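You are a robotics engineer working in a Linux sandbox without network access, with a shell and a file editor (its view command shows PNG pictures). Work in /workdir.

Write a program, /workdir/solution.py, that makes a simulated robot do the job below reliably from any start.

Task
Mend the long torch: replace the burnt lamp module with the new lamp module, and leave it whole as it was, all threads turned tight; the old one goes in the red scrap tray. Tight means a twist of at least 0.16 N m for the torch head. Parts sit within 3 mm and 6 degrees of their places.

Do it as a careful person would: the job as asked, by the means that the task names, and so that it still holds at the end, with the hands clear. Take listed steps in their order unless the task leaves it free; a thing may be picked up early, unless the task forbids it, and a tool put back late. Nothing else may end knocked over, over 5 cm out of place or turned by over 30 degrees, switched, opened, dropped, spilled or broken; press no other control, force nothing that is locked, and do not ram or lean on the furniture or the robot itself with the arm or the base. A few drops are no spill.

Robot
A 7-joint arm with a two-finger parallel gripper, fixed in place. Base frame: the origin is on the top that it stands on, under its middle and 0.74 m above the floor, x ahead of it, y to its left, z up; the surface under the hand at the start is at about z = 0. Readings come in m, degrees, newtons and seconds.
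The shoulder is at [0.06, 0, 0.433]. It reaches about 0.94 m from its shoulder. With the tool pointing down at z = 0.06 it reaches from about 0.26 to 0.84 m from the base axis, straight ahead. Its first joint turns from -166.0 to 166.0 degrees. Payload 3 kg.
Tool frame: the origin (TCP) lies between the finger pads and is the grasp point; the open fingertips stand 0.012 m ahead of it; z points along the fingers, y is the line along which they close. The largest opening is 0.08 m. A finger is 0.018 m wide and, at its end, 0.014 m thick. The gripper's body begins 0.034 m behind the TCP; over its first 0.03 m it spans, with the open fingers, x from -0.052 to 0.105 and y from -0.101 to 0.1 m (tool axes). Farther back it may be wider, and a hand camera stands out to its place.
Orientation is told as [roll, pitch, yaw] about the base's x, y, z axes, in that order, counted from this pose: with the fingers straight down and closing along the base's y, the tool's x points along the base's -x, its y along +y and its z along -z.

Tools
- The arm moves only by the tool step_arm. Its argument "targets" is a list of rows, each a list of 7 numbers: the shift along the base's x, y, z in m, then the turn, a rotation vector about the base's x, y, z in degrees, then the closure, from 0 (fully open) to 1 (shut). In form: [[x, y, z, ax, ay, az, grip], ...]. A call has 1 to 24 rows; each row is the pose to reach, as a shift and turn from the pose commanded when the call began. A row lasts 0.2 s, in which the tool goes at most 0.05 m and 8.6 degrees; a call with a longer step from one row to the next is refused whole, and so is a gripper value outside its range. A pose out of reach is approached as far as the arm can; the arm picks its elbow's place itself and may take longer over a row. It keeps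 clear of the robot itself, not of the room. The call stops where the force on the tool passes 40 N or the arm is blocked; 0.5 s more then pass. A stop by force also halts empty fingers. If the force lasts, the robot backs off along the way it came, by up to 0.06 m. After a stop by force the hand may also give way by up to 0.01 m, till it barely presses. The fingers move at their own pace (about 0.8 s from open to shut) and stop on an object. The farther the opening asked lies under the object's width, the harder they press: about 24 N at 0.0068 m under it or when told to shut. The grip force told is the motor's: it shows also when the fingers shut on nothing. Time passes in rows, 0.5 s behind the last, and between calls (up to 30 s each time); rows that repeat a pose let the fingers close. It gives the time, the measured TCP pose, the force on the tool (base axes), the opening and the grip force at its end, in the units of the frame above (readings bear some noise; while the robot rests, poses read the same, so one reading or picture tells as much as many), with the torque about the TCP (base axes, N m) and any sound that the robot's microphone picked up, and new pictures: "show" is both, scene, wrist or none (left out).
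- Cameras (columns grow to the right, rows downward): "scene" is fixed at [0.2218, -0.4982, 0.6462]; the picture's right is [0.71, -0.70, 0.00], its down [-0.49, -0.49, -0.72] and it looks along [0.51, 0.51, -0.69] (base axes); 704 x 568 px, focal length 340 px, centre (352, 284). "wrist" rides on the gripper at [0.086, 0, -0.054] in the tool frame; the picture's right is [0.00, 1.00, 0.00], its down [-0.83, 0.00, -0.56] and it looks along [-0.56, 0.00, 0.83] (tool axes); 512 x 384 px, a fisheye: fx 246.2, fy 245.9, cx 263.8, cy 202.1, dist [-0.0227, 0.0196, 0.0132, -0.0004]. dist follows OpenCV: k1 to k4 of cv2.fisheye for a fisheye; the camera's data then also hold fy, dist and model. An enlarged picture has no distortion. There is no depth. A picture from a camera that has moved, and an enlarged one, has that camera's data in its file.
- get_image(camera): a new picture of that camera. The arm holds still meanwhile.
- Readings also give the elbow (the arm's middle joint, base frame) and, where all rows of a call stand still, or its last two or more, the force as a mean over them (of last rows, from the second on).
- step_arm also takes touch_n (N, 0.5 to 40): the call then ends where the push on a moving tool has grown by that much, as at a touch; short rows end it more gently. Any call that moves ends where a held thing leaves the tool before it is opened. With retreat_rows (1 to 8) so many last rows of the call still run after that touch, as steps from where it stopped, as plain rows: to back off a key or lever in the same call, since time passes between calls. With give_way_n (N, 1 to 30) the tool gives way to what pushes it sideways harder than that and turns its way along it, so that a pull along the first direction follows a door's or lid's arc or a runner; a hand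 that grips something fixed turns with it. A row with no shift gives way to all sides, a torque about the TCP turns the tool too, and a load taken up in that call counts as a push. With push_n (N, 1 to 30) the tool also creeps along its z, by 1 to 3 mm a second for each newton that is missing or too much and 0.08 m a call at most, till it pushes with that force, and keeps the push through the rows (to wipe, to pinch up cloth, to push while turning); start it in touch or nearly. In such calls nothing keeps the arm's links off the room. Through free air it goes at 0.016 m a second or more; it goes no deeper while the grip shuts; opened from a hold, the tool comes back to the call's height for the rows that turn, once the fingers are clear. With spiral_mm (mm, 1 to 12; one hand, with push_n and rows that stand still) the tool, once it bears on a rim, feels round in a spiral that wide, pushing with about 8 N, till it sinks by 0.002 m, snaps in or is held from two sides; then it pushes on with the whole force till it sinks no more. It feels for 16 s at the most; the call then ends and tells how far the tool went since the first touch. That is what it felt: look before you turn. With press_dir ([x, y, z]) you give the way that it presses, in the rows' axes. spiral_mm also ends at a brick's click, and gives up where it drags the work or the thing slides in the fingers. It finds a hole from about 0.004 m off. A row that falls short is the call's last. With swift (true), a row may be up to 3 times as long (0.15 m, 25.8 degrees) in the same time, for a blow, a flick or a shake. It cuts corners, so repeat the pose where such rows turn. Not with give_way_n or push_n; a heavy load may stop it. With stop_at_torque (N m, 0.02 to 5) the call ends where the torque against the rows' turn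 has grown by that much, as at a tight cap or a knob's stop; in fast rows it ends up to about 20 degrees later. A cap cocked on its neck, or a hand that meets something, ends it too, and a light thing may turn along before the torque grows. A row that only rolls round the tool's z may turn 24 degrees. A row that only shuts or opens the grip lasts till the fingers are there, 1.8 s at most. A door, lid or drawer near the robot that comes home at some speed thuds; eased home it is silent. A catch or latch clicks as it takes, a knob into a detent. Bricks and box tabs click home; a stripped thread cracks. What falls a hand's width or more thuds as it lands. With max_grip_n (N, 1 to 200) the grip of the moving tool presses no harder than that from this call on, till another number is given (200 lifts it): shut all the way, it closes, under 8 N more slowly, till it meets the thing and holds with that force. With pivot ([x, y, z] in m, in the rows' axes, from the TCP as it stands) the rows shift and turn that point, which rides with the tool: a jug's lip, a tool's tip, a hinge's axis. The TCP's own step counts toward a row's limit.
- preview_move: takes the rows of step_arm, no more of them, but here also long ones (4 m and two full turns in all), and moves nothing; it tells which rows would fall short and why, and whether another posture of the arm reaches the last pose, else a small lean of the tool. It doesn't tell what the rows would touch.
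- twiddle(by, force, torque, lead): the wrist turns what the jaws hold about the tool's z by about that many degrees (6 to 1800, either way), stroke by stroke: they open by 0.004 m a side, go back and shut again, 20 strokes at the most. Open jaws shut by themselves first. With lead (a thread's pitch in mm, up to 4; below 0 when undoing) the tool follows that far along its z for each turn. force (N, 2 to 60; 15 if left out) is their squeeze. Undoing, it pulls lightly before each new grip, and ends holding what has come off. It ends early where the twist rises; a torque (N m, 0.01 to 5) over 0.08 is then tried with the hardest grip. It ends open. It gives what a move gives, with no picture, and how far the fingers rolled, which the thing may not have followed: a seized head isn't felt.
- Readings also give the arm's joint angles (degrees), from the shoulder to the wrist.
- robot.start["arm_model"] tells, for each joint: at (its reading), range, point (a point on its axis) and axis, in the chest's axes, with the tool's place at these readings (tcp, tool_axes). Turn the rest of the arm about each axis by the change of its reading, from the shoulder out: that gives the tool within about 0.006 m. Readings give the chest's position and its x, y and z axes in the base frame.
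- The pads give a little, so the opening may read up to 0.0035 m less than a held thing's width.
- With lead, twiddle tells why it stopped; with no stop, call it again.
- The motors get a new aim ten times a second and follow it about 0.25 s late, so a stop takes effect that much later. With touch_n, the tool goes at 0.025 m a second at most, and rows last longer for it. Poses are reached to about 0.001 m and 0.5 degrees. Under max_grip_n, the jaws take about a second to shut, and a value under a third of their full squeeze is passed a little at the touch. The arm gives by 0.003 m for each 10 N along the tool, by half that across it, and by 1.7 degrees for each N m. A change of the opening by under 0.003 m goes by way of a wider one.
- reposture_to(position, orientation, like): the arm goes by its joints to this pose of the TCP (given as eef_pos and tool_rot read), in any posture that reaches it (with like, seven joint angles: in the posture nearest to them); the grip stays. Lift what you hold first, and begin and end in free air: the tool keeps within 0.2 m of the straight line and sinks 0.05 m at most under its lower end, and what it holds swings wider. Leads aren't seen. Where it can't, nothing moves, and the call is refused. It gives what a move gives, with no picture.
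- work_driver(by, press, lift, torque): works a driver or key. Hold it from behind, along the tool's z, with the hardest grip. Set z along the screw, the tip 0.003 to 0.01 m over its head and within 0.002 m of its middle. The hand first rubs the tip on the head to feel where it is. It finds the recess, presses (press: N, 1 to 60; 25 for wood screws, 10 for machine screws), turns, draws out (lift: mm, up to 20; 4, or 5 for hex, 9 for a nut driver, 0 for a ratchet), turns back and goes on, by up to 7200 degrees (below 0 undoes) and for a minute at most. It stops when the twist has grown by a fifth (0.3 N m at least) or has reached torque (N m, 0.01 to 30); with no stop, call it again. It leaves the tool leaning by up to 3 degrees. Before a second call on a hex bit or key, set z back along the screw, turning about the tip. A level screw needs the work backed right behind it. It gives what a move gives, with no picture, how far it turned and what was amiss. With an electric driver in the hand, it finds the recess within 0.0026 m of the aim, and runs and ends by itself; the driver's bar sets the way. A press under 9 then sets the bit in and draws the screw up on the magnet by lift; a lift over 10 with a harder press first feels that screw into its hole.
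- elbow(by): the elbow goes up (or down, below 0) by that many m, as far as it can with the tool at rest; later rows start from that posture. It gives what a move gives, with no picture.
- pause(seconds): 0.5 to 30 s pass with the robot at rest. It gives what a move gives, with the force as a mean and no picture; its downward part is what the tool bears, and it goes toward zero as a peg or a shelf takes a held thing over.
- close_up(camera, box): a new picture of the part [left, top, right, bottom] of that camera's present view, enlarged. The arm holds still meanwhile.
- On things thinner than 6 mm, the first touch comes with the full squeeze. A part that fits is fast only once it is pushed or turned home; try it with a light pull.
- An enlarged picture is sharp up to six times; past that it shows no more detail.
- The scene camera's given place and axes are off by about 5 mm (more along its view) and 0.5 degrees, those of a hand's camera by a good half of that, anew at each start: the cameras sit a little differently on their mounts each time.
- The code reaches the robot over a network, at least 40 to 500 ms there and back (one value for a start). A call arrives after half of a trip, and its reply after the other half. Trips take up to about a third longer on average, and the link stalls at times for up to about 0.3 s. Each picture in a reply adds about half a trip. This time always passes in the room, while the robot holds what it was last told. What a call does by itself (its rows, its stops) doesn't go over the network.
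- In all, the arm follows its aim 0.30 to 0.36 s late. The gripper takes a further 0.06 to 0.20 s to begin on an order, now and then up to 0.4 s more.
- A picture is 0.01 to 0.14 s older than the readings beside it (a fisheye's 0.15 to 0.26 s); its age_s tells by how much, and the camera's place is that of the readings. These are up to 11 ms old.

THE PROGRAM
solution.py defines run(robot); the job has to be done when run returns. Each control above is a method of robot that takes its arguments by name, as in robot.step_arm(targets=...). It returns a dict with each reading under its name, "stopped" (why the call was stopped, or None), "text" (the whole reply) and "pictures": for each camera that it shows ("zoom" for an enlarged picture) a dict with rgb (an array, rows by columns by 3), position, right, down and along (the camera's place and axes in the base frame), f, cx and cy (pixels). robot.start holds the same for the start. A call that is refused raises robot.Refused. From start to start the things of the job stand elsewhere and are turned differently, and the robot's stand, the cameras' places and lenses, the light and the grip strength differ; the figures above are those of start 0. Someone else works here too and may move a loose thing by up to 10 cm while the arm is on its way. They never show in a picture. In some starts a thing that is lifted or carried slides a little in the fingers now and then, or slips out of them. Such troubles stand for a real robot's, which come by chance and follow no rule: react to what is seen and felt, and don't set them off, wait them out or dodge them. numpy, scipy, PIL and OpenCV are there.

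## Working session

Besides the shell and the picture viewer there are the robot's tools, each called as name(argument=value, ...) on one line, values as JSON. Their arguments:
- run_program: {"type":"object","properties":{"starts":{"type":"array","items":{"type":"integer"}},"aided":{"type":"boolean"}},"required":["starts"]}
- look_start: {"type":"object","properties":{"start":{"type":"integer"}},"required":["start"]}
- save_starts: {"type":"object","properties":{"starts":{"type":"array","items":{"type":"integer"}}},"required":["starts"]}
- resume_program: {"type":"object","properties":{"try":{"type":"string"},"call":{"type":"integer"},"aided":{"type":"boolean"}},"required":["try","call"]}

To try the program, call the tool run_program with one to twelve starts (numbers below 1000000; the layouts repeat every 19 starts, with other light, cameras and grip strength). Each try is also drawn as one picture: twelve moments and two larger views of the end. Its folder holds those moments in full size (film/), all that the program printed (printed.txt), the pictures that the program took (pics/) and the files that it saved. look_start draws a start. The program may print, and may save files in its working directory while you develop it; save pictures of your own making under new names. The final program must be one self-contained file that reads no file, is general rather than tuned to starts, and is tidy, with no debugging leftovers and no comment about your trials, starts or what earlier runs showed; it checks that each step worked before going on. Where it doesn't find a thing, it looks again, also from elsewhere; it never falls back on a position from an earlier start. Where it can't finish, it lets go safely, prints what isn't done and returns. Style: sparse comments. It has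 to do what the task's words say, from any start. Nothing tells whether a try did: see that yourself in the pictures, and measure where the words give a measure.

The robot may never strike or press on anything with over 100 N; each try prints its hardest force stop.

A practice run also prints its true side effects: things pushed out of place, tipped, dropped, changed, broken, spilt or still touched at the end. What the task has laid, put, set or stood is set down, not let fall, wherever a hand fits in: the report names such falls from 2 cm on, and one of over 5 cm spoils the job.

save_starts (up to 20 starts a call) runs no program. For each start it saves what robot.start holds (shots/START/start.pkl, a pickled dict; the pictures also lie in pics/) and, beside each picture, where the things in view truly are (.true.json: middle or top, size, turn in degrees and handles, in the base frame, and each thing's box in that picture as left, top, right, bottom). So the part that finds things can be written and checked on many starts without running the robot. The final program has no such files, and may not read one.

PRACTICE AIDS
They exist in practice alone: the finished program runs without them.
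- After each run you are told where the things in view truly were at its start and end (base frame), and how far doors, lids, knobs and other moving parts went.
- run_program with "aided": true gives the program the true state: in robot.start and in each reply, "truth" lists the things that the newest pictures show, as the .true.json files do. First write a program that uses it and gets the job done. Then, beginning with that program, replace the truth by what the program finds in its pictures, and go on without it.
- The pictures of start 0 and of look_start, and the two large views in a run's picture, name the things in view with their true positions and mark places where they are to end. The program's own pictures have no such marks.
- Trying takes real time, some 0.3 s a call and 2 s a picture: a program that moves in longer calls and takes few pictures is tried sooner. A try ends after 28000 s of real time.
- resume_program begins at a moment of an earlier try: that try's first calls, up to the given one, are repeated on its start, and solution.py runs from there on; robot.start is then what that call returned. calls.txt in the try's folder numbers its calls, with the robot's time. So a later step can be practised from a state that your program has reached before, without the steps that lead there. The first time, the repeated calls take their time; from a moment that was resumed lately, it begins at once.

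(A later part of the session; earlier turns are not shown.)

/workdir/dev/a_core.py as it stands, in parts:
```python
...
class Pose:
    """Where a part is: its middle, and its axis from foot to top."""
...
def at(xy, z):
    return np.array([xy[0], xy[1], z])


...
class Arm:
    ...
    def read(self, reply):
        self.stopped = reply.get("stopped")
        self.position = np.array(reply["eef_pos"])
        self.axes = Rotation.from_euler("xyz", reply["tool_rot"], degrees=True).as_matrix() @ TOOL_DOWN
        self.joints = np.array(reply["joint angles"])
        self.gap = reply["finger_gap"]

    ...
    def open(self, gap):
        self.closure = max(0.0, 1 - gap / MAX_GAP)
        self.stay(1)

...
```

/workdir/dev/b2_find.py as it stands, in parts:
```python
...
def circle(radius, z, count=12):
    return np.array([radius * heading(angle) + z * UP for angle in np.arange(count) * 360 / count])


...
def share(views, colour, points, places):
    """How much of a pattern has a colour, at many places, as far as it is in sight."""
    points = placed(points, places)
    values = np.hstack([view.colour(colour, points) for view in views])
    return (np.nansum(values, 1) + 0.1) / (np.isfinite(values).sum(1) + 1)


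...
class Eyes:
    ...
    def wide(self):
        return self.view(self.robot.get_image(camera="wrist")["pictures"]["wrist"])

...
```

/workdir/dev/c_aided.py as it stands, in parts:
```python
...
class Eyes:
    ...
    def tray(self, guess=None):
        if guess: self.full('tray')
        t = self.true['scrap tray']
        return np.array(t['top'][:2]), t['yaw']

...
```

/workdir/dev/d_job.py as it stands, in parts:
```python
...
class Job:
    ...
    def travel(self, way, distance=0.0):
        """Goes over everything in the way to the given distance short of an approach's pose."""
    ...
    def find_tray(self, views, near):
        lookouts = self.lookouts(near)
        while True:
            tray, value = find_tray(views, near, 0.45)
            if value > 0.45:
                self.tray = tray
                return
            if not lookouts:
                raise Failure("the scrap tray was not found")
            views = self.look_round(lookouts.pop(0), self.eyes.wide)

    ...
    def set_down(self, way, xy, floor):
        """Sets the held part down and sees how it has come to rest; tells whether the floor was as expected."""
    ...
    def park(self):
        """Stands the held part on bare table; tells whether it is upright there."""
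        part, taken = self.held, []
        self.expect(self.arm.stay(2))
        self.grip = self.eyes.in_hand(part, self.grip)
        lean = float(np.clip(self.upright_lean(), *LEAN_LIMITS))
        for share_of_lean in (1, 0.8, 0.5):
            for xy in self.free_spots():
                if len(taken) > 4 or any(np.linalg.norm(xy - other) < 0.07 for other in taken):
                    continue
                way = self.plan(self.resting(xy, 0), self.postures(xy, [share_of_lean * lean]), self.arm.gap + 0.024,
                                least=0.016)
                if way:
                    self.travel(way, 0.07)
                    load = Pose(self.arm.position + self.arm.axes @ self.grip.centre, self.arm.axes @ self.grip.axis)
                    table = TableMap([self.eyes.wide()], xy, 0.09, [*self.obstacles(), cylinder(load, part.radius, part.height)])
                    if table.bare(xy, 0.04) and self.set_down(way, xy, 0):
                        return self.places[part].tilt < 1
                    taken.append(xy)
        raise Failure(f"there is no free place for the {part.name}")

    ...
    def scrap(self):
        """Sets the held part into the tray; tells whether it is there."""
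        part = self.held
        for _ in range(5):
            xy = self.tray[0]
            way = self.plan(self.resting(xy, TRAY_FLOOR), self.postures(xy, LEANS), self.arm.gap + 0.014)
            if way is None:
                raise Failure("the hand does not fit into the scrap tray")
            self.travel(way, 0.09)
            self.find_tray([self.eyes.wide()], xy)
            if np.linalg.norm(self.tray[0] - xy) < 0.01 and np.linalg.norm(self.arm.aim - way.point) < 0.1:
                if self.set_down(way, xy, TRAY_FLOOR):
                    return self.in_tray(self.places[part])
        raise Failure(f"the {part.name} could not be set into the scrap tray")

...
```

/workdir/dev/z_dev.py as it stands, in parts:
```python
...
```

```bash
                self.arm.open(MAX_GAP)
                self.search(part, near)
        raise Failure(f"the {part.name} could not be brought to its place")

    def graspable(self, part):
        try:
            return bool(self.grasp(part, self.places[part]))
        except Failure:
            return False

    # ------------------------------------------------------------ the thread

    def over_head(self, turn):
        return Approach(at(self.torch, HEAD.seat + HEAD.grasp), self.radial(self.torch) + turn)

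    def regrip_head(self, turn, height):
        arm, way = self.arm, self.over_head(turn)
        self.held = None
        arm.open(0.07)
        yaw = wrap(bearing(arm.aim_axes[:, 1]) - 90, self.radial(self.torch) + 45)
        if arm.aim_axes[2, 2] > -0.998:
            self.expect(arm.line(way.point + height * UP, tool_axes(yaw), settle=0))
        if abs(way.yaw - yaw) > 6:
            self.expect(arm.roll(way.yaw - yaw, pace=23))
        self.expect(arm.line(way.point + height * UP, way.axes, settle=0))
        if not self.close_on(HEAD, Pose(self.seated(HEAD).centre + height * UP, UP)):
            raise Failure("the torch head is not between the fingers")

    def unscrew(self):
        """Ends with the head lifted off; a head that is free weighs much less than the torch."""
        arm, way = self.arm, self.over_head(60)
        turned = (self.places[HEAD].centre[2] - self.seated(HEAD).centre[2]) / THREAD_PITCH * 360
        self.travel(way, 0.05)
        arm.open(MAX_GAP)
        self.expect(arm.line(way.point, step=0.015, settle=0))
        while turned < 2.5 * THREAD_TURN:
            stroke = 232 if turned < THREAD_TURN else 150
            self.regrip_head(-95, min(turned, THREAD_TURN) / 360 * THREAD_PITCH)
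            self.expect(arm.roll(stroke, pace=13))
            turned += stroke
            if turned < THREAD_TURN:
                continue
            home = arm.aim
            arm.line(home + 0.009 * UP, step=0.003)
            if arm.load() < 2.5 and arm.gap > HEAD.radius:
                self.expect(arm.line(home + 0.06 * UP, step=0.01, settle=0))
                return
            if arm.gap < HEAD.radius:
                raise Dropped
            self.touch(home, force=6)
        raise Failure("the torch head does not come off")

    def tighten(self):
        """Inches the head on; tells whether it has become tight."""
        for _ in range(12):
            twist = self.arm.twist()
            if twist > TIGHT_TORQUE:
                return True
            self.arm.roll(-3 if twist > 0.1 else -5)
        return False

    def screw_on(self):
        """Turns the head home; tells whether it is tight and at its height."""
        arm, turned = self.arm, 0.0
        self.to_do = self.to_do[-1:]
        self.regrip_head(155, THREAD_TURN / 360 * THREAD_PITCH)
        while turned < 2 * THREAD_TURN:
            before, far = arm.axes, turned + 232 < THREAD_TURN - 100
            if turned < 300:
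                arm.line(arm.aim - 0.001 * UP, settle=0)
            loose = arm.roll(-232 if far else -190, pace=13 if far else 6, stop_at_torque=0.12)
            turned += wrap(bearing(before[:, 1]) - bearing(arm.axes[:, 1]), 150)
            if not loose and self.tighten():
                self.let_go(0.03)
                self.expect(arm.line(arm.aim + 0.068 * UP, step=0.015, settle=2))
                _, bezel, value = self.sight_bezel()
                excess = bezel.centre[2] - BEZEL.seat - BEZEL.height / 2 if value > GOOD_FIT else 0.0
                self.places[HEAD] = Pose(self.seated(HEAD).centre + max(0.0, excess) * UP, UP)
                return excess < 0.0018
            self.regrip_head(155, max(0, THREAD_TURN - turned) / 360 * THREAD_PITCH)
        raise Failure("the torch head does not get tight")

    # ------------------------------------------------------------ all of it

    def mend(self):
        self.survey()
        self.carry(HEAD, self.park)
        self.carry(REFLECTOR, self.park)
        self.to_do.pop(0)
        self.carry(OLD_LAMP, self.scrap)
        self.to_do.pop(0)
        for part, below in BELOW.items():
            self.carry(part, self.put_on_torch, below)

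    def withdraw(self):
        """Sets down whatever is held and takes the hand clear."""
        arm = self.arm
        if self.held and not (self.held is HEAD and np.linalg.norm(arm.position - self.over_head(0).point) < 0.008):
            try:
                self.park()
            except (Failure, Dropped):
                arm.line(at(arm.aim, 0.015), step=0.005, settle=0, touch_n=3)
        if arm.closure == 1:
            arm.open(arm.gap + 0.016)
        arm.line(arm.aim + 0.06 * self.way_out)
        arm.line(at(arm.aim, max(arm.aim[2], LOOKOUT)))


BELOW = {NEW_LAMP: NECK, REFLECTOR: NEW_LAMP, HEAD: REFLECTOR}


def run(robot):
    job = Job(robot)
    try:
        job.mend()
        print("The torch is mended.")
    except (Failure, robot.Refused) as failure:
        print(f"Stopped, because {failure}. Not done: {'; '.join(job.to_do)}.")
    job.withdraw()
EOF
sed -i 's/    return result.x\[:6\], result.x\[6:\], float(abs(result.fun).max())/    return result.x[:6], result.x[6:]/' dev/b2_find.py
cat > dev/z_dev.py <<'EOF'


# ---- development wrapper
import os, pickle, time, traceback
NAMES = {HEAD: 'torch head', REFLECTOR: 'reflector', OLD_LAMP: 'burnt lamp module', NEW_LAMP: 'lamp module', NECK: 'long torch body', BEZEL: 'torch head'}
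_log = open('log.txt', 'w'); _state = dict(true={}, time=0, shots=[], job=None, fresh=[])
def log(*a): print(f"{_state['time']:.0f}s", *a, file=_log, flush=True)
def _mm(v): return (np.asarray(v) * 1000).round(1).tolist()
def _true(part):
    t = _state['true'].get(NAMES[part])
    return 'true ?' if not t else f"true {t['centre']} tilt {t.get('tilt')} yaw {t.get('yaw')}" + ('' if NAMES[part] in _state['fresh'] else ' STALE')
def _pose(p): return None if p is None else f"{_mm(p.centre)} tilt {p.tilt:.0f} dir {bearing(p.axis):.0f}"

class Spy:
    def __init__(self, robot): self._r = robot; self.start = robot.start; self.Refused = robot.Refused; self.learn(robot.start)
    def learn(self, r):
        _state['time'] = r.get('time', _state['time'])
        if r.get('truth') is not None and r.get('pictures'):
            _state['fresh'] = [t['name'] for t in r['truth']]
            for t in r['truth']: _state['true'][t['name']] = t
    def __getattr__(self, name):
        def call(**k):
            try: r = getattr(self._r, name)(**k)
            except self.Refused as e: log('REFUSED', name, e); raise
            self.learn(r)
            if r.get('stopped') and 'push on' not in r['stopped']: log('   stop:', r['stopped'][:90], r.get('contact_force'))
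            if r.get('sound') or 'thud' in r.get('text', '') or 'crack' in r.get('text', ''): log('   sound:', r.get('sound'), r['text'][-120:].replace('\n', ' '))
            return r
        return call

def _wrap(owner, name, after=None, before=None):
    get = owner.get if isinstance(owner, dict) else lambda n: getattr(owner, n)
    f = get(name)
    def g(*a, **k):
        if before: before(*a, **k)
        r = f(*a, **k)
        if after: after(r, *a, **k)
        return r
    owner.__setitem__(name, g) if isinstance(owner, dict) else setattr(owner, name, g)

def _keep(v, eyes, *a):
    tag = [f.name for f in traceback.extract_stack() if f.name not in ('g', '_keep', 'zoom', 'wide', '<lambda>', '<genexpr>', 'look_round')][-1]
    p = dict(v.picture); p['rgb'] = cv2.imencode('.png', p['rgb'], [cv2.IMWRITE_PNG_COMPRESSION, 1])[1]
    _state['shots'].append(dict(tag=tag, picture=p, tool=v.tool, mount=eyes.mount, true=dict(_state['true']), fresh=_state['fresh'], time=_state['time'], args=[np.asarray(x) for x in a]))
def _n(): return f"#{len(_state['shots']) - 1}"
G = globals()
_wrap(Eyes, 'wide', _keep); _wrap(Eyes, 'zoom', _keep)
_wrap(G, 'fit_upright', lambda r, part, *a: log('  upright', _n(), part.name, _pose(r[0]), f'q {r[1]:.2f}', _true(part)))
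_wrap(G, 'fit_free', lambda r, part, views, *a: log('    free', _n(), len(views), _pose(r[0]), f'q {r[1]:.2f}'))
_wrap(G, 'fit_bezel', lambda r, *a: log('  bezel', _n(), _pose(r[0]), f'q {r[1]:.2f}'))
_wrap(G, 'fit_held', lambda r, part, view, pose: log('  held', _n(), part.name, 'moved', _mm((r[0].centre - pose.centre) @ view.tool[1]), _pose(r[0]), f'q {r[1]:.2f}', _true(part)))
_wrap(G, 'has_colour', lambda r, part, *a: r or log('  WRONG COLOUR', part.name))
_wrap(G, 'find_tray', lambda r, *a: log('  tray', _n(), _mm(r[0][0]), f'{r[0][1]:.0f} q {r[1]:.2f}', _state['true'].get('scrap tray', {}).get('top')))
_wrap(G, 'find_leaflet', lambda r, *a: log('  leaflet', _mm(r[0][0]), f'{r[0][1]:.0f} q {r[1]:.2f}'))
_wrap(G, 'guesses', lambda r, part, *a: log('  guesses', _n(), [(_pose(p), round(float(q), 2)) for p, q in r[:3]], _true(part)))
_wrap(Job, 'search', lambda r, j, part, near: log('FOUND', part.name, _pose(j.places[part]), _true(part)), lambda j, part, near: log('SEARCH', part.name, _mm(near)))
_wrap(Job, 'grasp', lambda r, j, part, pose: log('grasp', part.name, f'turn {wrap(r[0].yaw - j.radial(pose.centre), 45):.0f} lean {r[0].lean} slanted {r[0].slanted} gap {r[1]:.3f}'))
_wrap(Job, 'close_on', lambda r, j, part, pose: (r and part is HEAD) or log('close', part.name, r, j.arm.gap))
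_wrap(Job, 'set_down', lambda r, j, way, xy, floor: log('set down', r, _mm(xy), f'lean {way.lean:.0f}'))
_wrap(Job, 'touch', lambda r, j, p, *a, **k: r and log('  touched', _mm(j.arm.position - p)))
_wrap(Job, 'put_on_torch', lambda r, j, below: log('put on', below.name, r))
_wrap(Job, 'calibrate', lambda r, j, *a: log('torch', _mm(j.torch), _true(HEAD)))
_wrap(Arm, 'twist', lambda r, a: log(f'  twist {r:.2f}'))
_wrap(Arm, 'load', lambda r, a: log(f'  load {r:.1f}'))
_wrap(TableMap, 'bare', lambda r, t, xy, radius: r or len(t.layers) > 1 or log('  NOT BARE', _n(), _mm(xy)))

FORCE = {}
_travel = Job.travel
def _travel_dropping(job, way, distance=0.0):
    todo = _state['force']
    if job.held and todo and todo[0][0] is job.held and (todo[0][1] == 'out') == (np.linalg.norm(job.arm.aim[:2] - job.torch) < 0.03):
        _, _, share, lean = todo.pop(0)
        _travel(job, way, distance); arm = job.arm; home = job.torch if np.linalg.norm(way.point[:2] - job.torch) > 0.04 else _state['from']
        arm.line(at(arm.aim, 0.2)); xy = arm.aim[:2] + share * (home - arm.aim[:2])
        arm.line(at(xy, 0.2), tool_axes(way.yaw, lean)); log('FORCED DROP', job.held.name, _mm(xy))
        arm.open(0.08); arm.line(arm.aim, tool_axes(way.yaw)); job.way_out = UP; arm.shut(40)
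        raise Dropped
    _state['from'] = way.point[:2]
    _travel(job, way, distance)
Job.travel = _travel_dropping

_run = run
def run(robot):
    number = int(os.getcwd().split('start')[-1].split('_')[0]); _state['force'] = list(FORCE.get(number, []))
    try: _run(Spy(robot))
    except Exception: log(traceback.format_exc()); print(traceback.format_exc()[-600:])
    finally: pickle.dump(_state['shots'], open('shots.pkl', 'wb')); log('cpu', round(time.process_time()))
EOF
cat > dev/build.sh <<'EOF'
#!/bin/bash
cd /workdir; cat dev/a_core.py dev/b_view.py dev/b2_find.py dev/d_job.py > dev/final.py
if [ "$1" = dev ]; then cat dev/final.py dev/z_dev.py > solution.py; [ -n "$2" ] && echo "FORCE.update($2)" >> solution.py; else cp dev/final.py solution.py; fi
cd /tmp && python3 -c "exec(open('/workdir/solution.py').read())" && wc -l /workdir/solution.py
EOF
chmod +x dev/build.sh; dev/build.sh dev
cat > dev/t_bare.py <<'EOF'
exec(open('/workdir/dev/t_common.py').read())
M=pickle.load(open('/workdir/dev/mounts.pkl','rb')); P={'torch head':HEAD,'reflector':REFLECTOR,'lamp module':NEW_LAMP,'burnt lamp module':OLD_LAMP}
o=[];tr=[];nk=[];hv=[]
for p in RUNS:
    S=load(p); m=M[name(p)]
    for s in S:
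        v=View(s['picture'],s['tool'],m[:6]); T=s['true']
        if s['tag']=='spot':
            c=np.array(T[s['part']]['centre']); part=P[s['part']]; t=TableMap([v],c[:2],0.09,[cylinder(Pose(c,UP),part.radius,part.height)])
            near=np.linalg.norm(t.places[:,:2]-c[:2],axis=1)<.04; odd=t.layers[0].ravel()[near]; o.append(f'{np.isfinite(odd).mean():.2f}/{(odd>.4).sum()}')
        if s['tag']=='hover':
            c=np.array(T[s['part']]['centre']); t=TableMap([v],c[:2],0.09,[ROBOT_STAND]); near=np.linalg.norm(t.places[:,:2]-c[:2],axis=1)<.04; hv.append(int((t.layers[0].ravel()[near]>.4).sum()))
        if s['tag']=='tray':
            (xy,a),q=find_tray([v],np.array(T['scrap tray']['top'][:2]),0.45); tr.append(f"{np.linalg.norm(xy-T['scrap tray']['top'][:2])*1e3:.0f}/{q:.2f}")
        if s['tag']=='above' and s['part']=='lamp module':
            f,q=fit_upright(NECK,[v],at(m[6:8],.1185),.005); nk.append(f"{((f.centre[:2]-m[6:8])*1e3).round(1)}{q:.2f}")
print(*o);print(*hv);print(*tr);print(*nk)
EOF
python3 dev/t_bare.py
```

```text
1463 /workdir/solution.py
0.65/274 0.90/357 0.63/233 0.88/212 0.63/96 0.88/296 0.60/234 0.62/239 0.87/251 0.61/241 0.86/288 0.62/150 0.65/226 0.88/351 0.64/102 0.90/313 0.63/168 0.89/98 0.63/161 0.88/317 0.63/230 0.91/195 0.64/207 0.87/322 0.63/197 0.86/16 0.61/264 0.88/207 0.64/159 0.90/199 0.64/90 0.89/228
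258 481 510 375 431 379 167 379 505 398 425 517 303 412 503 232 369 465 437 327 312 467 322 481 469 414 378 490 415 481 489 303 340 378 533 445 414 417
1/0.64 1/0.69 3/0.57 2/0.54 1/0.68 3/0.59 2/0.60 1/0.65 1/0.60 2/0.67 4/0.52 1/0.66 4/0.49 1/0.65 2/0.61
[-0.  -0.7]0.24 [-0.  -0.2]0.34 [-0.9 -0.7]0.26 [-0.1  0. ]0.36 [0.1 0. ]0.31 [-0.6  0.5]0.29 [ 0.  -0.1]0.33 [-0.2 -0.5]0.32 [-0.1  0.1]0.33 [-0.2  0.2]0.30 [0.1 0.4]0.32 [ 0.2 -0.1]0.34
```

```bash
cd /workdir; python3 - <<'EOF'
s=open('dev/d_job.py').read()
a=s.index("                    load = Pose(self.arm.position"); b=s.index("                        return self.places[part].tilt < 1")
s=s[:a]+'''                    tray_there = share([self.eyes.wide()], "red", circle(0.04, 0.01), at(xy, 0)[None])[0] > 0.2
                    if not tray_there and self.set_down(way, xy, 0):
'''+s[b:]
s=s.replace('''            if np.linalg.norm(self.tray[0] - xy) < 0.01 and np.linalg.norm(self.arm.aim - way.point) < 0.1:
                if self.set_down''','''            if np.linalg.norm(self.tray[0] - xy) < 0.01:
                if np.linalg.norm(self.arm.aim - way.point) > 0.1:
                    self.travel(way, 0.09)
                if self.set_down''')
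s=s.replace("if value > 0.45:","if value > 0.4:")
open('dev/d_job.py','w').write(s)
s=open('dev/z_dev.py').read()
s=s.replace("_wrap(TableMap, 'bare', lambda r, t, xy, radius: r or len(t.layers) > 1 or log('  NOT BARE', _n(), _mm(xy)))","_wrap(TableMap, 'bare', lambda r, t, xy, radius: r or log('  NOT BARE', _mm(xy)))")
open('dev/z_dev.py','w').write(s)
EOF
dev/build.sh dev "{60: [(REFLECTOR, 'out', 0.0, 25)], 61: [(NEW_LAMP, 'in', 0.5, 25)], 62: [(HEAD, 'out', 0.0, 30)]}"
```

```text
1465 /workdir/solution.py
```

run_program(starts=[39,51,60,61,62], aided=true)

```text
start 39: the program ran to its end; ended at 166 s after 97 calls; force stops 0; side effects: none; picture: runs/011_start39/film.png
truly, at the start (base frame, m): lamp module middle [0.669, 0.269, 0.012], turned -159.0 degrees; reflector middle [0.384, 0.27, 0.146], turned 0.0 degrees; torch head middle [0.384, 0.27, 0.14], turned 0.0 degrees; burnt lamp module middle [0.384, 0.27, 0.128], turned 0.0 degrees; scrap tray top [0.544, 0.282, 0.004], turned 116.0 degrees; long torch body middle [0.384, 0.27, 0.066], turned 0.0 degrees; leaflet middle [0.45, 0.505, 0.133], turned -5.0 degrees; red scrap tray middle [0.544, 0.282, 0.011], turned 116.0 degrees
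truly, at the end (base frame, m): lamp module middle [0.669, 0.269, 0.012], turned -159.0 degrees; reflector middle [0.384, 0.27, 0.146], turned 0.0 degrees; torch head middle [0.384, 0.27, 0.14], turned 0.0 degrees; burnt lamp module middle [0.384, 0.27, 0.128], turned 0.0 degrees; scrap tray top [0.544, 0.282, 0.004], turned 116.0 degrees; long torch body middle [0.384, 0.27, 0.066], turned 0.0 degrees
Stopped, because the scrap tray was not found. Not done: taking the torch apart; scrapping the burnt lamp module; putting the torch together with the new lamp module; tightening the torch head.

start 51: the program ran to its end; ended at 651 s after 286 calls; force stops 0; side effects: none; picture: runs/011_start51/film.png
truly, at the start (base frame, m): lamp module middle [0.369, 0.403, 0.012], turned -80.0 degrees; reflector middle [0.334, 0.32, 0.146], turned 0.0 degrees; torch head middle [0.334, 0.32, 0.14], turned 0.0 degrees; burnt lamp module middle [0.334, 0.32, 0.128], turned 0.0 degrees; scrap tray top [0.411, 0.18, 0.004], turned -74.0 degrees; long torch body middle [0.334, 0.32, 0.066], turned 0.0 degrees; red scrap tray middle [0.411, 0.18, 0.011], turned -74.0 degrees; leaflet middle [0.426, 0.543, 0.133], turned 2.0 degrees
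truly, at the end (base frame, m): lamp module middle [0.369, 0.403, 0.012], turned -80.0 degrees; reflector middle [0.493, 0.319, 0.014], turned -9.0 degrees; torch head middle [0.198, 0.319, 0.028], turned -74.0 degrees; burnt lamp module middle [0.411, 0.18, 0.016], turned -24.0 degrees; scrap tray top [0.411, 0.18, 0.004], turned -74.0 degrees; long torch body middle [0.334, 0.32, 0.066], turned 3.0 degrees; leaflet middle [0.426, 0.543, 0.133], turned 2.0 degrees; red scrap tray middle [0.411, 0.18, 0.011], turned -74.0 degrees
Stopped, because the hand does not fit round the new lamp module. Not done: putting the torch together with the new lamp module; tightening the torch head.

start 60: the program ran to its end; ended at 618 s after 265 calls; force stops 0; side effects: none; picture: runs/011_start60/film.png
truly, at the start (base frame, m): lamp module middle [0.651, 0.362, 0.012], turned -55.0 degrees; reflector middle [0.384, 0.32, 0.146], turned 0.0 degrees; torch head middle [0.384, 0.32, 0.14], turned 0.0 degrees; burnt lamp module middle [0.384, 0.32, 0.128], turned 0.0 degrees; scrap tray top [0.398, 0.214, 0.004], turned -145.0 degrees; long torch body middle [0.384, 0.32, 0.066], turned 0.0 degrees; red scrap tray middle [0.398, 0.214, 0.011], turned -145.0 degrees; leaflet middle [0.5, 0.514, 0.133], turned -1.0 degrees
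truly, at the end (base frame, m): lamp module middle [0.651, 0.362, 0.012], turned -55.0 degrees; reflector middle [0.384, 0.32, 0.146], turned 0.0 degrees; torch head middle [0.384, 0.32, 0.14], turned 0.0 degrees; scrap tray top [0.398, 0.214, 0.004], turned -145.0 degrees; long torch body middle [0.384, 0.32, 0.066], turned 0.0 degrees; yellow collar bit middle [-0.064, 0.425, 0.033], turned 0.0 degrees; purple collar bit middle [-0.09, 0.425, 0.033], turned 0.0 degrees; red scrap tray middle [0.398, 0.214, 0.011], turned -145.0 degrees; ten millimetre socket middle [-0.075, 0.355, 0.014], turned 0.0 degrees; leaflet middle [0.5, 0.514, 0.133], turned -1.0 degrees
Stopped, because the new lamp module was not found. Not done: taking the torch apart; scrapping the burnt lamp module; putting the torch together with the new lamp module; tightening the torch head.

start 61: the program ran to its end; ended at 991 s after 487 calls; force stops 0; side effects: none; picture: runs/011_start61/film.png
truly, at the start (base frame, m): lamp module middle [0.546, -0.133, 0.012], turned -171.0 degrees; reflector middle [0.356, -0.045, 0.146], turned -45.0 degrees; torch head middle [0.356, -0.045, 0.14], turned -45.0 degrees; scrap tray top [0.359, -0.21, 0.004], turned 63.0 degrees; red scrap tray middle [0.359, -0.21, 0.011], turned 63.0 degrees; long torch body middle [0.356, -0.045, 0.066], turned -45.0 degrees
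truly, at the end (base frame, m): lamp module middle [0.546, -0.133, 0.012], turned -171.0 degrees; reflector middle [0.499, -0.267, 0.019], turned -95.0 degrees; torch head middle [0.225, -0.269, 0.028], turned -121.0 degrees; burnt lamp module middle [0.357, -0.046, 0.128], turned -42.0 degrees; scrap tray top [0.359, -0.21, 0.004], turned 63.0 degrees; leaflet middle [0.445, 0.139, 0.133], turned -40.0 degrees; long torch body middle [0.356, -0.045, 0.066], turned -42.0 degrees; yellow collar bit middle [0.114, 0.346, 0.033], turned -45.0 degrees; purple collar bit middle [0.095, 0.364, 0.033], turned -45.0 degrees
Stopped, because the reflector was not found. Not done: taking the torch apart; scrapping the burnt lamp module; putting the torch together with the new lamp module; tightening the torch head.

start 62: the program ran to its end; ended at 117 s after 55 calls; force stops 0; side effects: none; picture: runs/011_start62/film.png
truly, at the start (base frame, m): lamp module middle [0.106, 0.335, 0.012], turned 78.0 degrees; reflector middle [0.045, 0.427, 0.146], turned 45.0 degrees; torch head middle [0.045, 0.427, 0.14], turned 45.0 degrees; burnt lamp module middle [0.045, 0.427, 0.128], turned 45.0 degrees; scrap tray top [0.194, 0.513, 0.004], turned -68.0 degrees; red scrap tray middle [0.194, 0.513, 0.011], turned -68.0 degrees; long torch body middle [0.045, 0.427, 0.066], turned 45.0 degrees
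truly, at the end (base frame, m): lamp module middle [0.106, 0.335, 0.012], turned 78.0 degrees; reflector middle [0.045, 0.427, 0.146], turned 45.0 degrees; torch head middle [0.045, 0.427, 0.14], turned 45.0 degrees; burnt lamp module middle [0.045, 0.427, 0.128], turned 45.0 degrees; scrap tray top [0.194, 0.513, 0.004], turned -68.0 degrees; long torch body middle [0.045, 0.427, 0.066], turned 45.0 degrees; red scrap tray middle [0.194, 0.513, 0.011], turned -68.0 degrees
Stopped, because the arm did not get where it should (None). Not done: taking the torch apart; scrapping the burnt lamp module; putting the torch together with the new lamp module; tightening the torch head.
```

```bash
cd /workdir; ls; ls dev runs; wc -l dev/*.py; cat dev/build.sh; cat dev/a_core.py
```

```text
dev
pics
runs
shots
solution.py
start0
v
dev:
a_core.py
b2_find.py
b_view.py
base.py
build.sh
c_aided.py
cam.py
d_job.py
final.py
kin.py
layouts.py
mont.py
mounts.pkl
old
shots.py
t_bare.py
t_blob.py
t_cal.py
t_col.py
t_common.py
t_fit.py
t_look.py
t_p51.py
t_plan.py
t_prof.py
t_rel.py
t_surv.py
t_torch.py
z_dev.py

runs:
002_start9
003_start9
004_start9
005_start9
006_start9
007_start11
007_start9
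008_start11
009_start13
009_start2
009_start23
009_start34
010_start38
010_start39
010_start41
010_start42
010_start43
010_start44
010_start45
010_start46
010_start48
010_start50
010_start51
010_start52
011_start39
011_start51
011_start60
011_start61
011_start62
   318 dev/a_core.py
   301 dev/b2_find.py
   155 dev/b_view.py
    37 dev/base.py
   121 dev/c_aided.py
    25 dev/cam.py
   603 dev/d_job.py
  1377 dev/final.py
    16 dev/kin.py
    12 dev/layouts.py
    13 dev/mont.py
    16 dev/shots.py
    17 dev/t_bare.py
    17 dev/t_blob.py
    24 dev/t_cal.py
    19 dev/t_col.py
    16 dev/t_common.py
    22 dev/t_fit.py
     9 dev/t_look.py
    16 dev/t_p51.py
    20 dev/t_plan.py
    29 dev/t_prof.py
     7 dev/t_rel.py
     7 dev/t_surv.py
    12 dev/t_torch.py
    87 dev/z_dev.py
  3296 total
#!/bin/bash
cd /workdir; cat dev/a_core.py dev/b_view.py dev/b2_find.py dev/d_job.py > dev/final.py
if [ "$1" = dev ]; then cat dev/final.py dev/z_dev.py > solution.py; [ -n "$2" ] && echo "FORCE.update($2)" >> solution.py; else cp dev/final.py solution.py; fi
cd /tmp && python3 -c "exec(open('/workdir/solution.py').read())" && wc -l /workdir/solution.py
"""Replaces the burnt lamp module of the long torch."""
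import math
from dataclasses import dataclass
from functools import cached_property

import cv2
import numpy as np
from scipy.optimize import least_squares, minimize
from scipy.spatial.transform import Rotation

UP = np.array([0.0, 0.0, 1.0])
TOOL_DOWN = np.diag([-1.0, 1.0, -1.0])
MAX_GAP = 0.08

THREAD_PITCH = 0.0015
THREAD_TURN = 1090
TIGHT_TORQUE = 0.26
GOOD_FIT = 0.42
LOOKOUT = 0.33
TRAY_SIZE = (0.110, 0.085, 0.022)
TRAY_FLOOR = 0.004
LEAFLET_WIDTH, LEAFLET_RUN, LEAFLET_HEIGHT = 0.42, 0.145, 0.265


@dataclass(frozen=True)
class Part:
    """A cylinder. Its foot is at seat in the torch; grasp and the circles (radius, height) count from its foot."""
    name: str
    radius: float
    height: float
    seat: float
    grasp: float
    circles: tuple
    olive: bool = False


LAMP_CIRCLES = ((0.0115, 0.0223), (0.0128, 0.0214), (0.0035, 0.0247),
                (0.0129, 0.0126), (0.0129, 0.0096), (0.0129, 0.0066), (0.0128, 0.0014))
OLD_LAMP = Part("burnt lamp module", 0.0129, 0.022, 0.116, 0.0215, LAMP_CIRCLES)
NEW_LAMP = Part("new lamp module", 0.0129, 0.022, 0.116, 0.0215, LAMP_CIRCLES, olive=True)
REFLECTOR = Part("reflector", 0.0187, 0.028, 0.132, 0.017, ((0.0175, 0.0282), (0.0187, 0.028), (0.0187, 0.0006)))
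HEAD = Part("torch head", 0.0245, 0.055, 0.112, 0.036,
            ((0.0174, 0.055), (0.0242, 0.055), (0.0243, 0.049), (0.0243, 0.0007)), olive=True)
BEZEL = Part("bezel", 0.0243, 0.006, 0.161, 0.0, ((0.0174, 0.006), (0.0241, 0.006), (0.0243, 0.0001)))
NECK = Part("neck", 0.0188, 0.011, 0.113, 0.0, ((0.014, 0.011), (0.0186, 0.011), (0.024, 0.0)))


@dataclass
class Pose:
    """Where a part is: its middle, and its axis from foot to top."""
    centre: np.ndarray
    axis: np.ndarray

    @property
    def tilt(self):
        return math.degrees(math.acos(np.clip(self.axis[2], -1, 1)))


class Failure(Exception):
    pass


def unit(v):
    return v / np.maximum(np.linalg.norm(v, axis=-1, keepdims=True), 1e-12)


def at(xy, z):
    return np.array([xy[0], xy[1], z])


def heading(degrees):
    return np.array([math.cos(math.radians(degrees)), math.sin(math.radians(degrees)), 0.0])


def bearing(v):
    return math.degrees(math.atan2(v[1], v[0]))


def wrap(degrees, middle=0.0):
    return (degrees - middle + 180) % 360 - 180 + middle


def extent(part, cosine):
    """Half of a part's size along a direction that has this cosine with its axis."""
    return part.height / 2 * abs(cosine) + part.radius * math.sqrt(max(0.0, 1 - cosine ** 2))


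def rims(part, pose):
    side = unit(np.cross(pose.axis, [0.3, 0.9, 0.1]))
    angles = np.radians(np.arange(0, 360, 20))[:, None]
    ring = part.radius * (np.cos(angles) * side + np.sin(angles) * np.cross(pose.axis, side))
    return np.vstack([pose.centre + ring + end * part.height * pose.axis for end in (-0.5, 0.5)])


def tool_axes(yaw, lean=0.0):
    """The tool pointing down; a positive lean raises its camera side."""
    return Rotation.from_euler("yz", [lean, yaw], degrees=True).as_matrix() @ TOOL_DOWN


# ---------------------------------------------------------------- room for the hand

def box_points(low, high, step=0.011):
    axes = [np.linspace(a, b, math.ceil(abs(b - a) / step) + 1) for a, b in zip(low, high)]
    points = np.stack(np.meshgrid(*axes), -1).reshape(-1, 3)
    return points[(np.isclose(points, low) | np.isclose(points, high)).any(1)]


HAND_POINTS = np.vstack([box_points(*corners) for corners in (
    ((-0.022, -0.102, -0.060), (0.022, 0.102, -0.034)),
    ((-0.027, -0.102, -0.085), (0.027, 0.102, -0.060)),
    ((-0.031, -0.102, -0.115), (0.031, 0.102, -0.085)),
    ((-0.052, -0.016, -0.083), (-0.027, 0.016, -0.044)),
    ((0.030, -0.008, -0.100), (0.055, 0.008, -0.078)),
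    ((0.055, -0.008, -0.088), (0.078, 0.008, -0.068)),
    ((0.076, -0.016, -0.082), (0.108, 0.016, -0.048)),
    ((-0.044, -0.030, -0.165), (0.044, 0.030, -0.110)),
    ((-0.035, -0.093, -0.150), (0.035, 0.044, -0.110)))])


def finger_points(gap):
    finger = np.vstack([box_points((-0.009, gap / 2, -0.012), (0.009, gap / 2 + 0.015, 0.012)),
                        box_points((-0.010, gap / 2 + 0.01, -0.034), (0.010, gap / 2 + 0.027, -0.012))])
    return np.vstack([finger, finger * [1, -1, 1]])


def local(points, xy, angle):
    d, along = points[..., :2] - xy[:2], heading(angle)
    return d @ along[:2], d @ [-along[1], along[0]], points[..., 2]


def outside(*excesses):
    excess = np.stack(excesses)
    return np.linalg.norm(np.maximum(excess, 0), axis=0) + np.minimum(excess.max(0), 0)


def cylinder(pose, radius, height):
    def distance(p):
        along = (p - pose.centre) @ pose.axis
        across = np.linalg.norm(p - pose.centre - along[..., None] * pose.axis, axis=-1)
        return outside(across - radius, abs(along) - height / 2)
    return distance


def column(xy, radius, bottom, top):
    return cylinder(Pose(at(xy, (bottom + top) / 2), UP), radius, top - bottom)


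def block(xy, angle, length, width, top):
    def distance(p):
        u, v, z = local(p, xy, angle)
        return outside(abs(u) - length / 2, abs(v) - width / 2, z - top)
    return distance


def tray_walls(xy, angle):
    def distance(p):
        u, v, z = local(p, xy, angle)
        rim = outside(abs(u) - TRAY_SIZE[0] / 2, abs(v) - TRAY_SIZE[1] / 2)
        return outside(abs(rim + 0.002) - 0.002, z - TRAY_SIZE[2])
    return distance


def leaflet_wedge(xy, angle):
    def distance(p):
        u, v, z = local(p, xy, angle)
        face = (z * LEAFLET_RUN - v * LEAFLET_HEIGHT) / math.hypot(LEAFLET_RUN, LEAFLET_HEIGHT)
        return outside(abs(u) - LEAFLET_WIDTH / 2, np.maximum.reduce([face, z - LEAFLET_HEIGHT, v - 0.2]))
    return distance


ROBOT_STAND = block(np.array([-0.02, 0.03]), 0, 0.37, 0.39, 0.1)


def clearance(points, obstacles):
    return min(float(distance(points).min()) for distance in obstacles)


# ---------------------------------------------------------------- the arm

class Kinematics:
    def __init__(self, start):
        model = start["arm_model"]
        chest, axes = np.array(start["chest position"]), np.array(start["chest axes"])
        self.zero = np.array(model["at"])
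        self.limits = np.array(model["range"])
        self.points = chest + np.array(model["point"]) @ axes
        self.axes = unit(np.array(model["axis"]) @ axes)
        self.tcp = chest + np.array(model["tcp"]) @ axes
        self.tool = (np.array(model["tool_axes"]) @ axes).T
        self.shoulder = self.points[0]

    def forward(self, q):
        turn, shift, points, axes = np.eye(3), np.zeros(3), [], []
        for point, axis, angle in zip(self.points, self.axes, np.radians(q - self.zero)):
            points.append(turn @ point + shift)
            axes.append(turn @ axis)
            step = cv2.Rodrigues(axes[-1] * angle)[0]
            turn, shift = step @ turn, step @ (shift - points[-1]) + points[-1]
        return turn @ self.tcp + shift, turn @ self.tool, np.array(points), np.array(axes)

    def solve(self, position, axes, seed=None):
        """Joint angles for a pose, elbow up unless a seed says otherwise; None if out of reach."""
        if seed is None:
            swing = bearing(position - self.shoulder)
            yaw = bearing(axes[:, 1]) - 90
            seed = [swing, 15, 0, 135, 0, 30, wrap(swing - yaw, self.limits[6].mean())]
        q = np.array(seed, float)
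        for _ in range(40):
            tcp, tool, points, joints = self.forward(q)
            error = np.r_[position - tcp, Rotation.from_matrix(axes @ tool.T).as_rotvec()]
            if np.linalg.norm(error) < 2e-4:
                inside = (q > self.limits[:, 0] + 2) & (q < self.limits[:, 1] - 2)
                return q if inside.all() else None
            jacobian = np.hstack([np.cross(joints, tcp - points), joints]).T
            step = np.degrees(jacobian.T @ np.linalg.solve(jacobian @ jacobian.T + 1e-4 * np.eye(6), error))
            q += step / max(1.0, abs(step).max() / 15)
        return None

    def wrist_clearance(self, q, obstacles):
        tcp, tool, points, _ = self.forward(q)
        centres = np.vstack([np.linspace(points[3], points[4], 6), tcp - 0.21 * tool[:, 2]])
        return min(clearance(centres, obstacles), centres[:, 2].min()) - 0.07


class Arm:
    """Moves the tool, keeping track of the commanded pose."""

    def __init__(self, robot):
        self.robot = robot
        self.kinematics = Kinematics(robot.start)
        self.closure = 0.0
        self.read(robot.start)
        self.aim, self.aim_axes = self.position, self.axes

    def read(self, reply):
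        self.stopped = reply.get("stopped")
        self.position = np.array(reply["eef_pos"])
        self.axes = Rotation.from_euler("xyz", reply["tool_rot"], degrees=True).as_matrix() @ TOOL_DOWN
        self.joints = np.array(reply["joint angles"])
        self.gap = reply["finger_gap"]

    def rows(self, shifts, turns, **options):
        """Runs rows; tells whether they all ran."""
        targets = [[*map(float, shift), *map(float, turn), self.closure] for shift, turn in zip(shifts, turns)]
        reply = self.robot.step_arm(targets=targets, **options)
        self.read(reply)
        if self.stopped or "out of reach" in reply["text"] or "push_n" in options:
            self.aim, self.aim_axes = self.position, self.axes
            return False
        self.aim = self.aim + shifts[-1]
        self.aim_axes = Rotation.from_rotvec(turns[-1], degrees=True).as_matrix() @ self.aim_axes
        return True

    def stay(self, count, **options):
        return self.rows(np.zeros((count, 3)), np.zeros((count, 3)), **options)

    def line(self, position, axes=None, step=0.025, settle=1, **options):
        axes = self.aim_axes if axes is None else axes
        while True:
            shift = position - self.aim
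            turn = Rotation.from_matrix(axes @ self.aim_axes.T).as_rotvec(degrees=True)
            count = max(1, math.ceil(max(np.linalg.norm(shift) / step, np.linalg.norm(turn) / 6)))
            shares = np.minimum(np.arange(1, count + settle + 1)[:24] / count, 1)[:, None]
            if not self.rows(shares * shift, shares * turn, **options):
                return False
            if shares[-1, 0] == 1:
                return True

    def exactly(self, position, axes):
        """Goes to a pose and takes out what the arm falls short of it."""
        if not self.line(position, axes, step=0.015, settle=3):
            return False
        for _ in range(2):
            error = position - self.position
            if np.linalg.norm(error[:2]) < 0.0004:
                break
            self.line(self.aim + np.clip(error, -0.002, 0.002), settle=2)
        return True

    def repose(self, position, axes, joints):
        angles = Rotation.from_matrix(axes @ TOOL_DOWN).as_euler("xyz", degrees=True)
        try:
            self.read(self.robot.reposture_to(position=position.tolist(), orientation=angles.tolist(),
                                              like=joints.tolist()))
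        except self.robot.Refused:
            return False
        arrived = not self.stopped and np.linalg.norm(self.position - position) < 0.005
        self.aim, self.aim_axes = (position, axes) if arrived else (self.position, self.axes)
        return arrived

    def roll(self, degrees, rise=0.0, pace=12, **options):
        """Turns about the vertical; tells whether the turn was completed."""
        count = math.ceil(abs(degrees) / pace)
        for first in range(0, count, 24):
            shares = np.arange(1, min(24, count - first) + 1)[:, None] / count
            if not self.rows(shares * UP * rise, shares * UP * degrees, **options):
                return False
        return True

    def open(self, gap):
        self.closure = max(0.0, 1 - gap / MAX_GAP)
        self.stay(1)

    def shut(self, force):
        self.closure = 1.0
        self.stay(1, max_grip_n=force)

    def pause(self, seconds):
        reply = self.robot.pause(seconds=seconds)
        self.read(reply)
        return reply

    def load(self):
        reply = self.pause(1.0)
        return -reply.get("mean force", reply["contact_force"])[2]

    def twist(self):
        return float(np.mean([self.pause(0.5)["wrist_torque"][2] for _ in range(3)]))
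```

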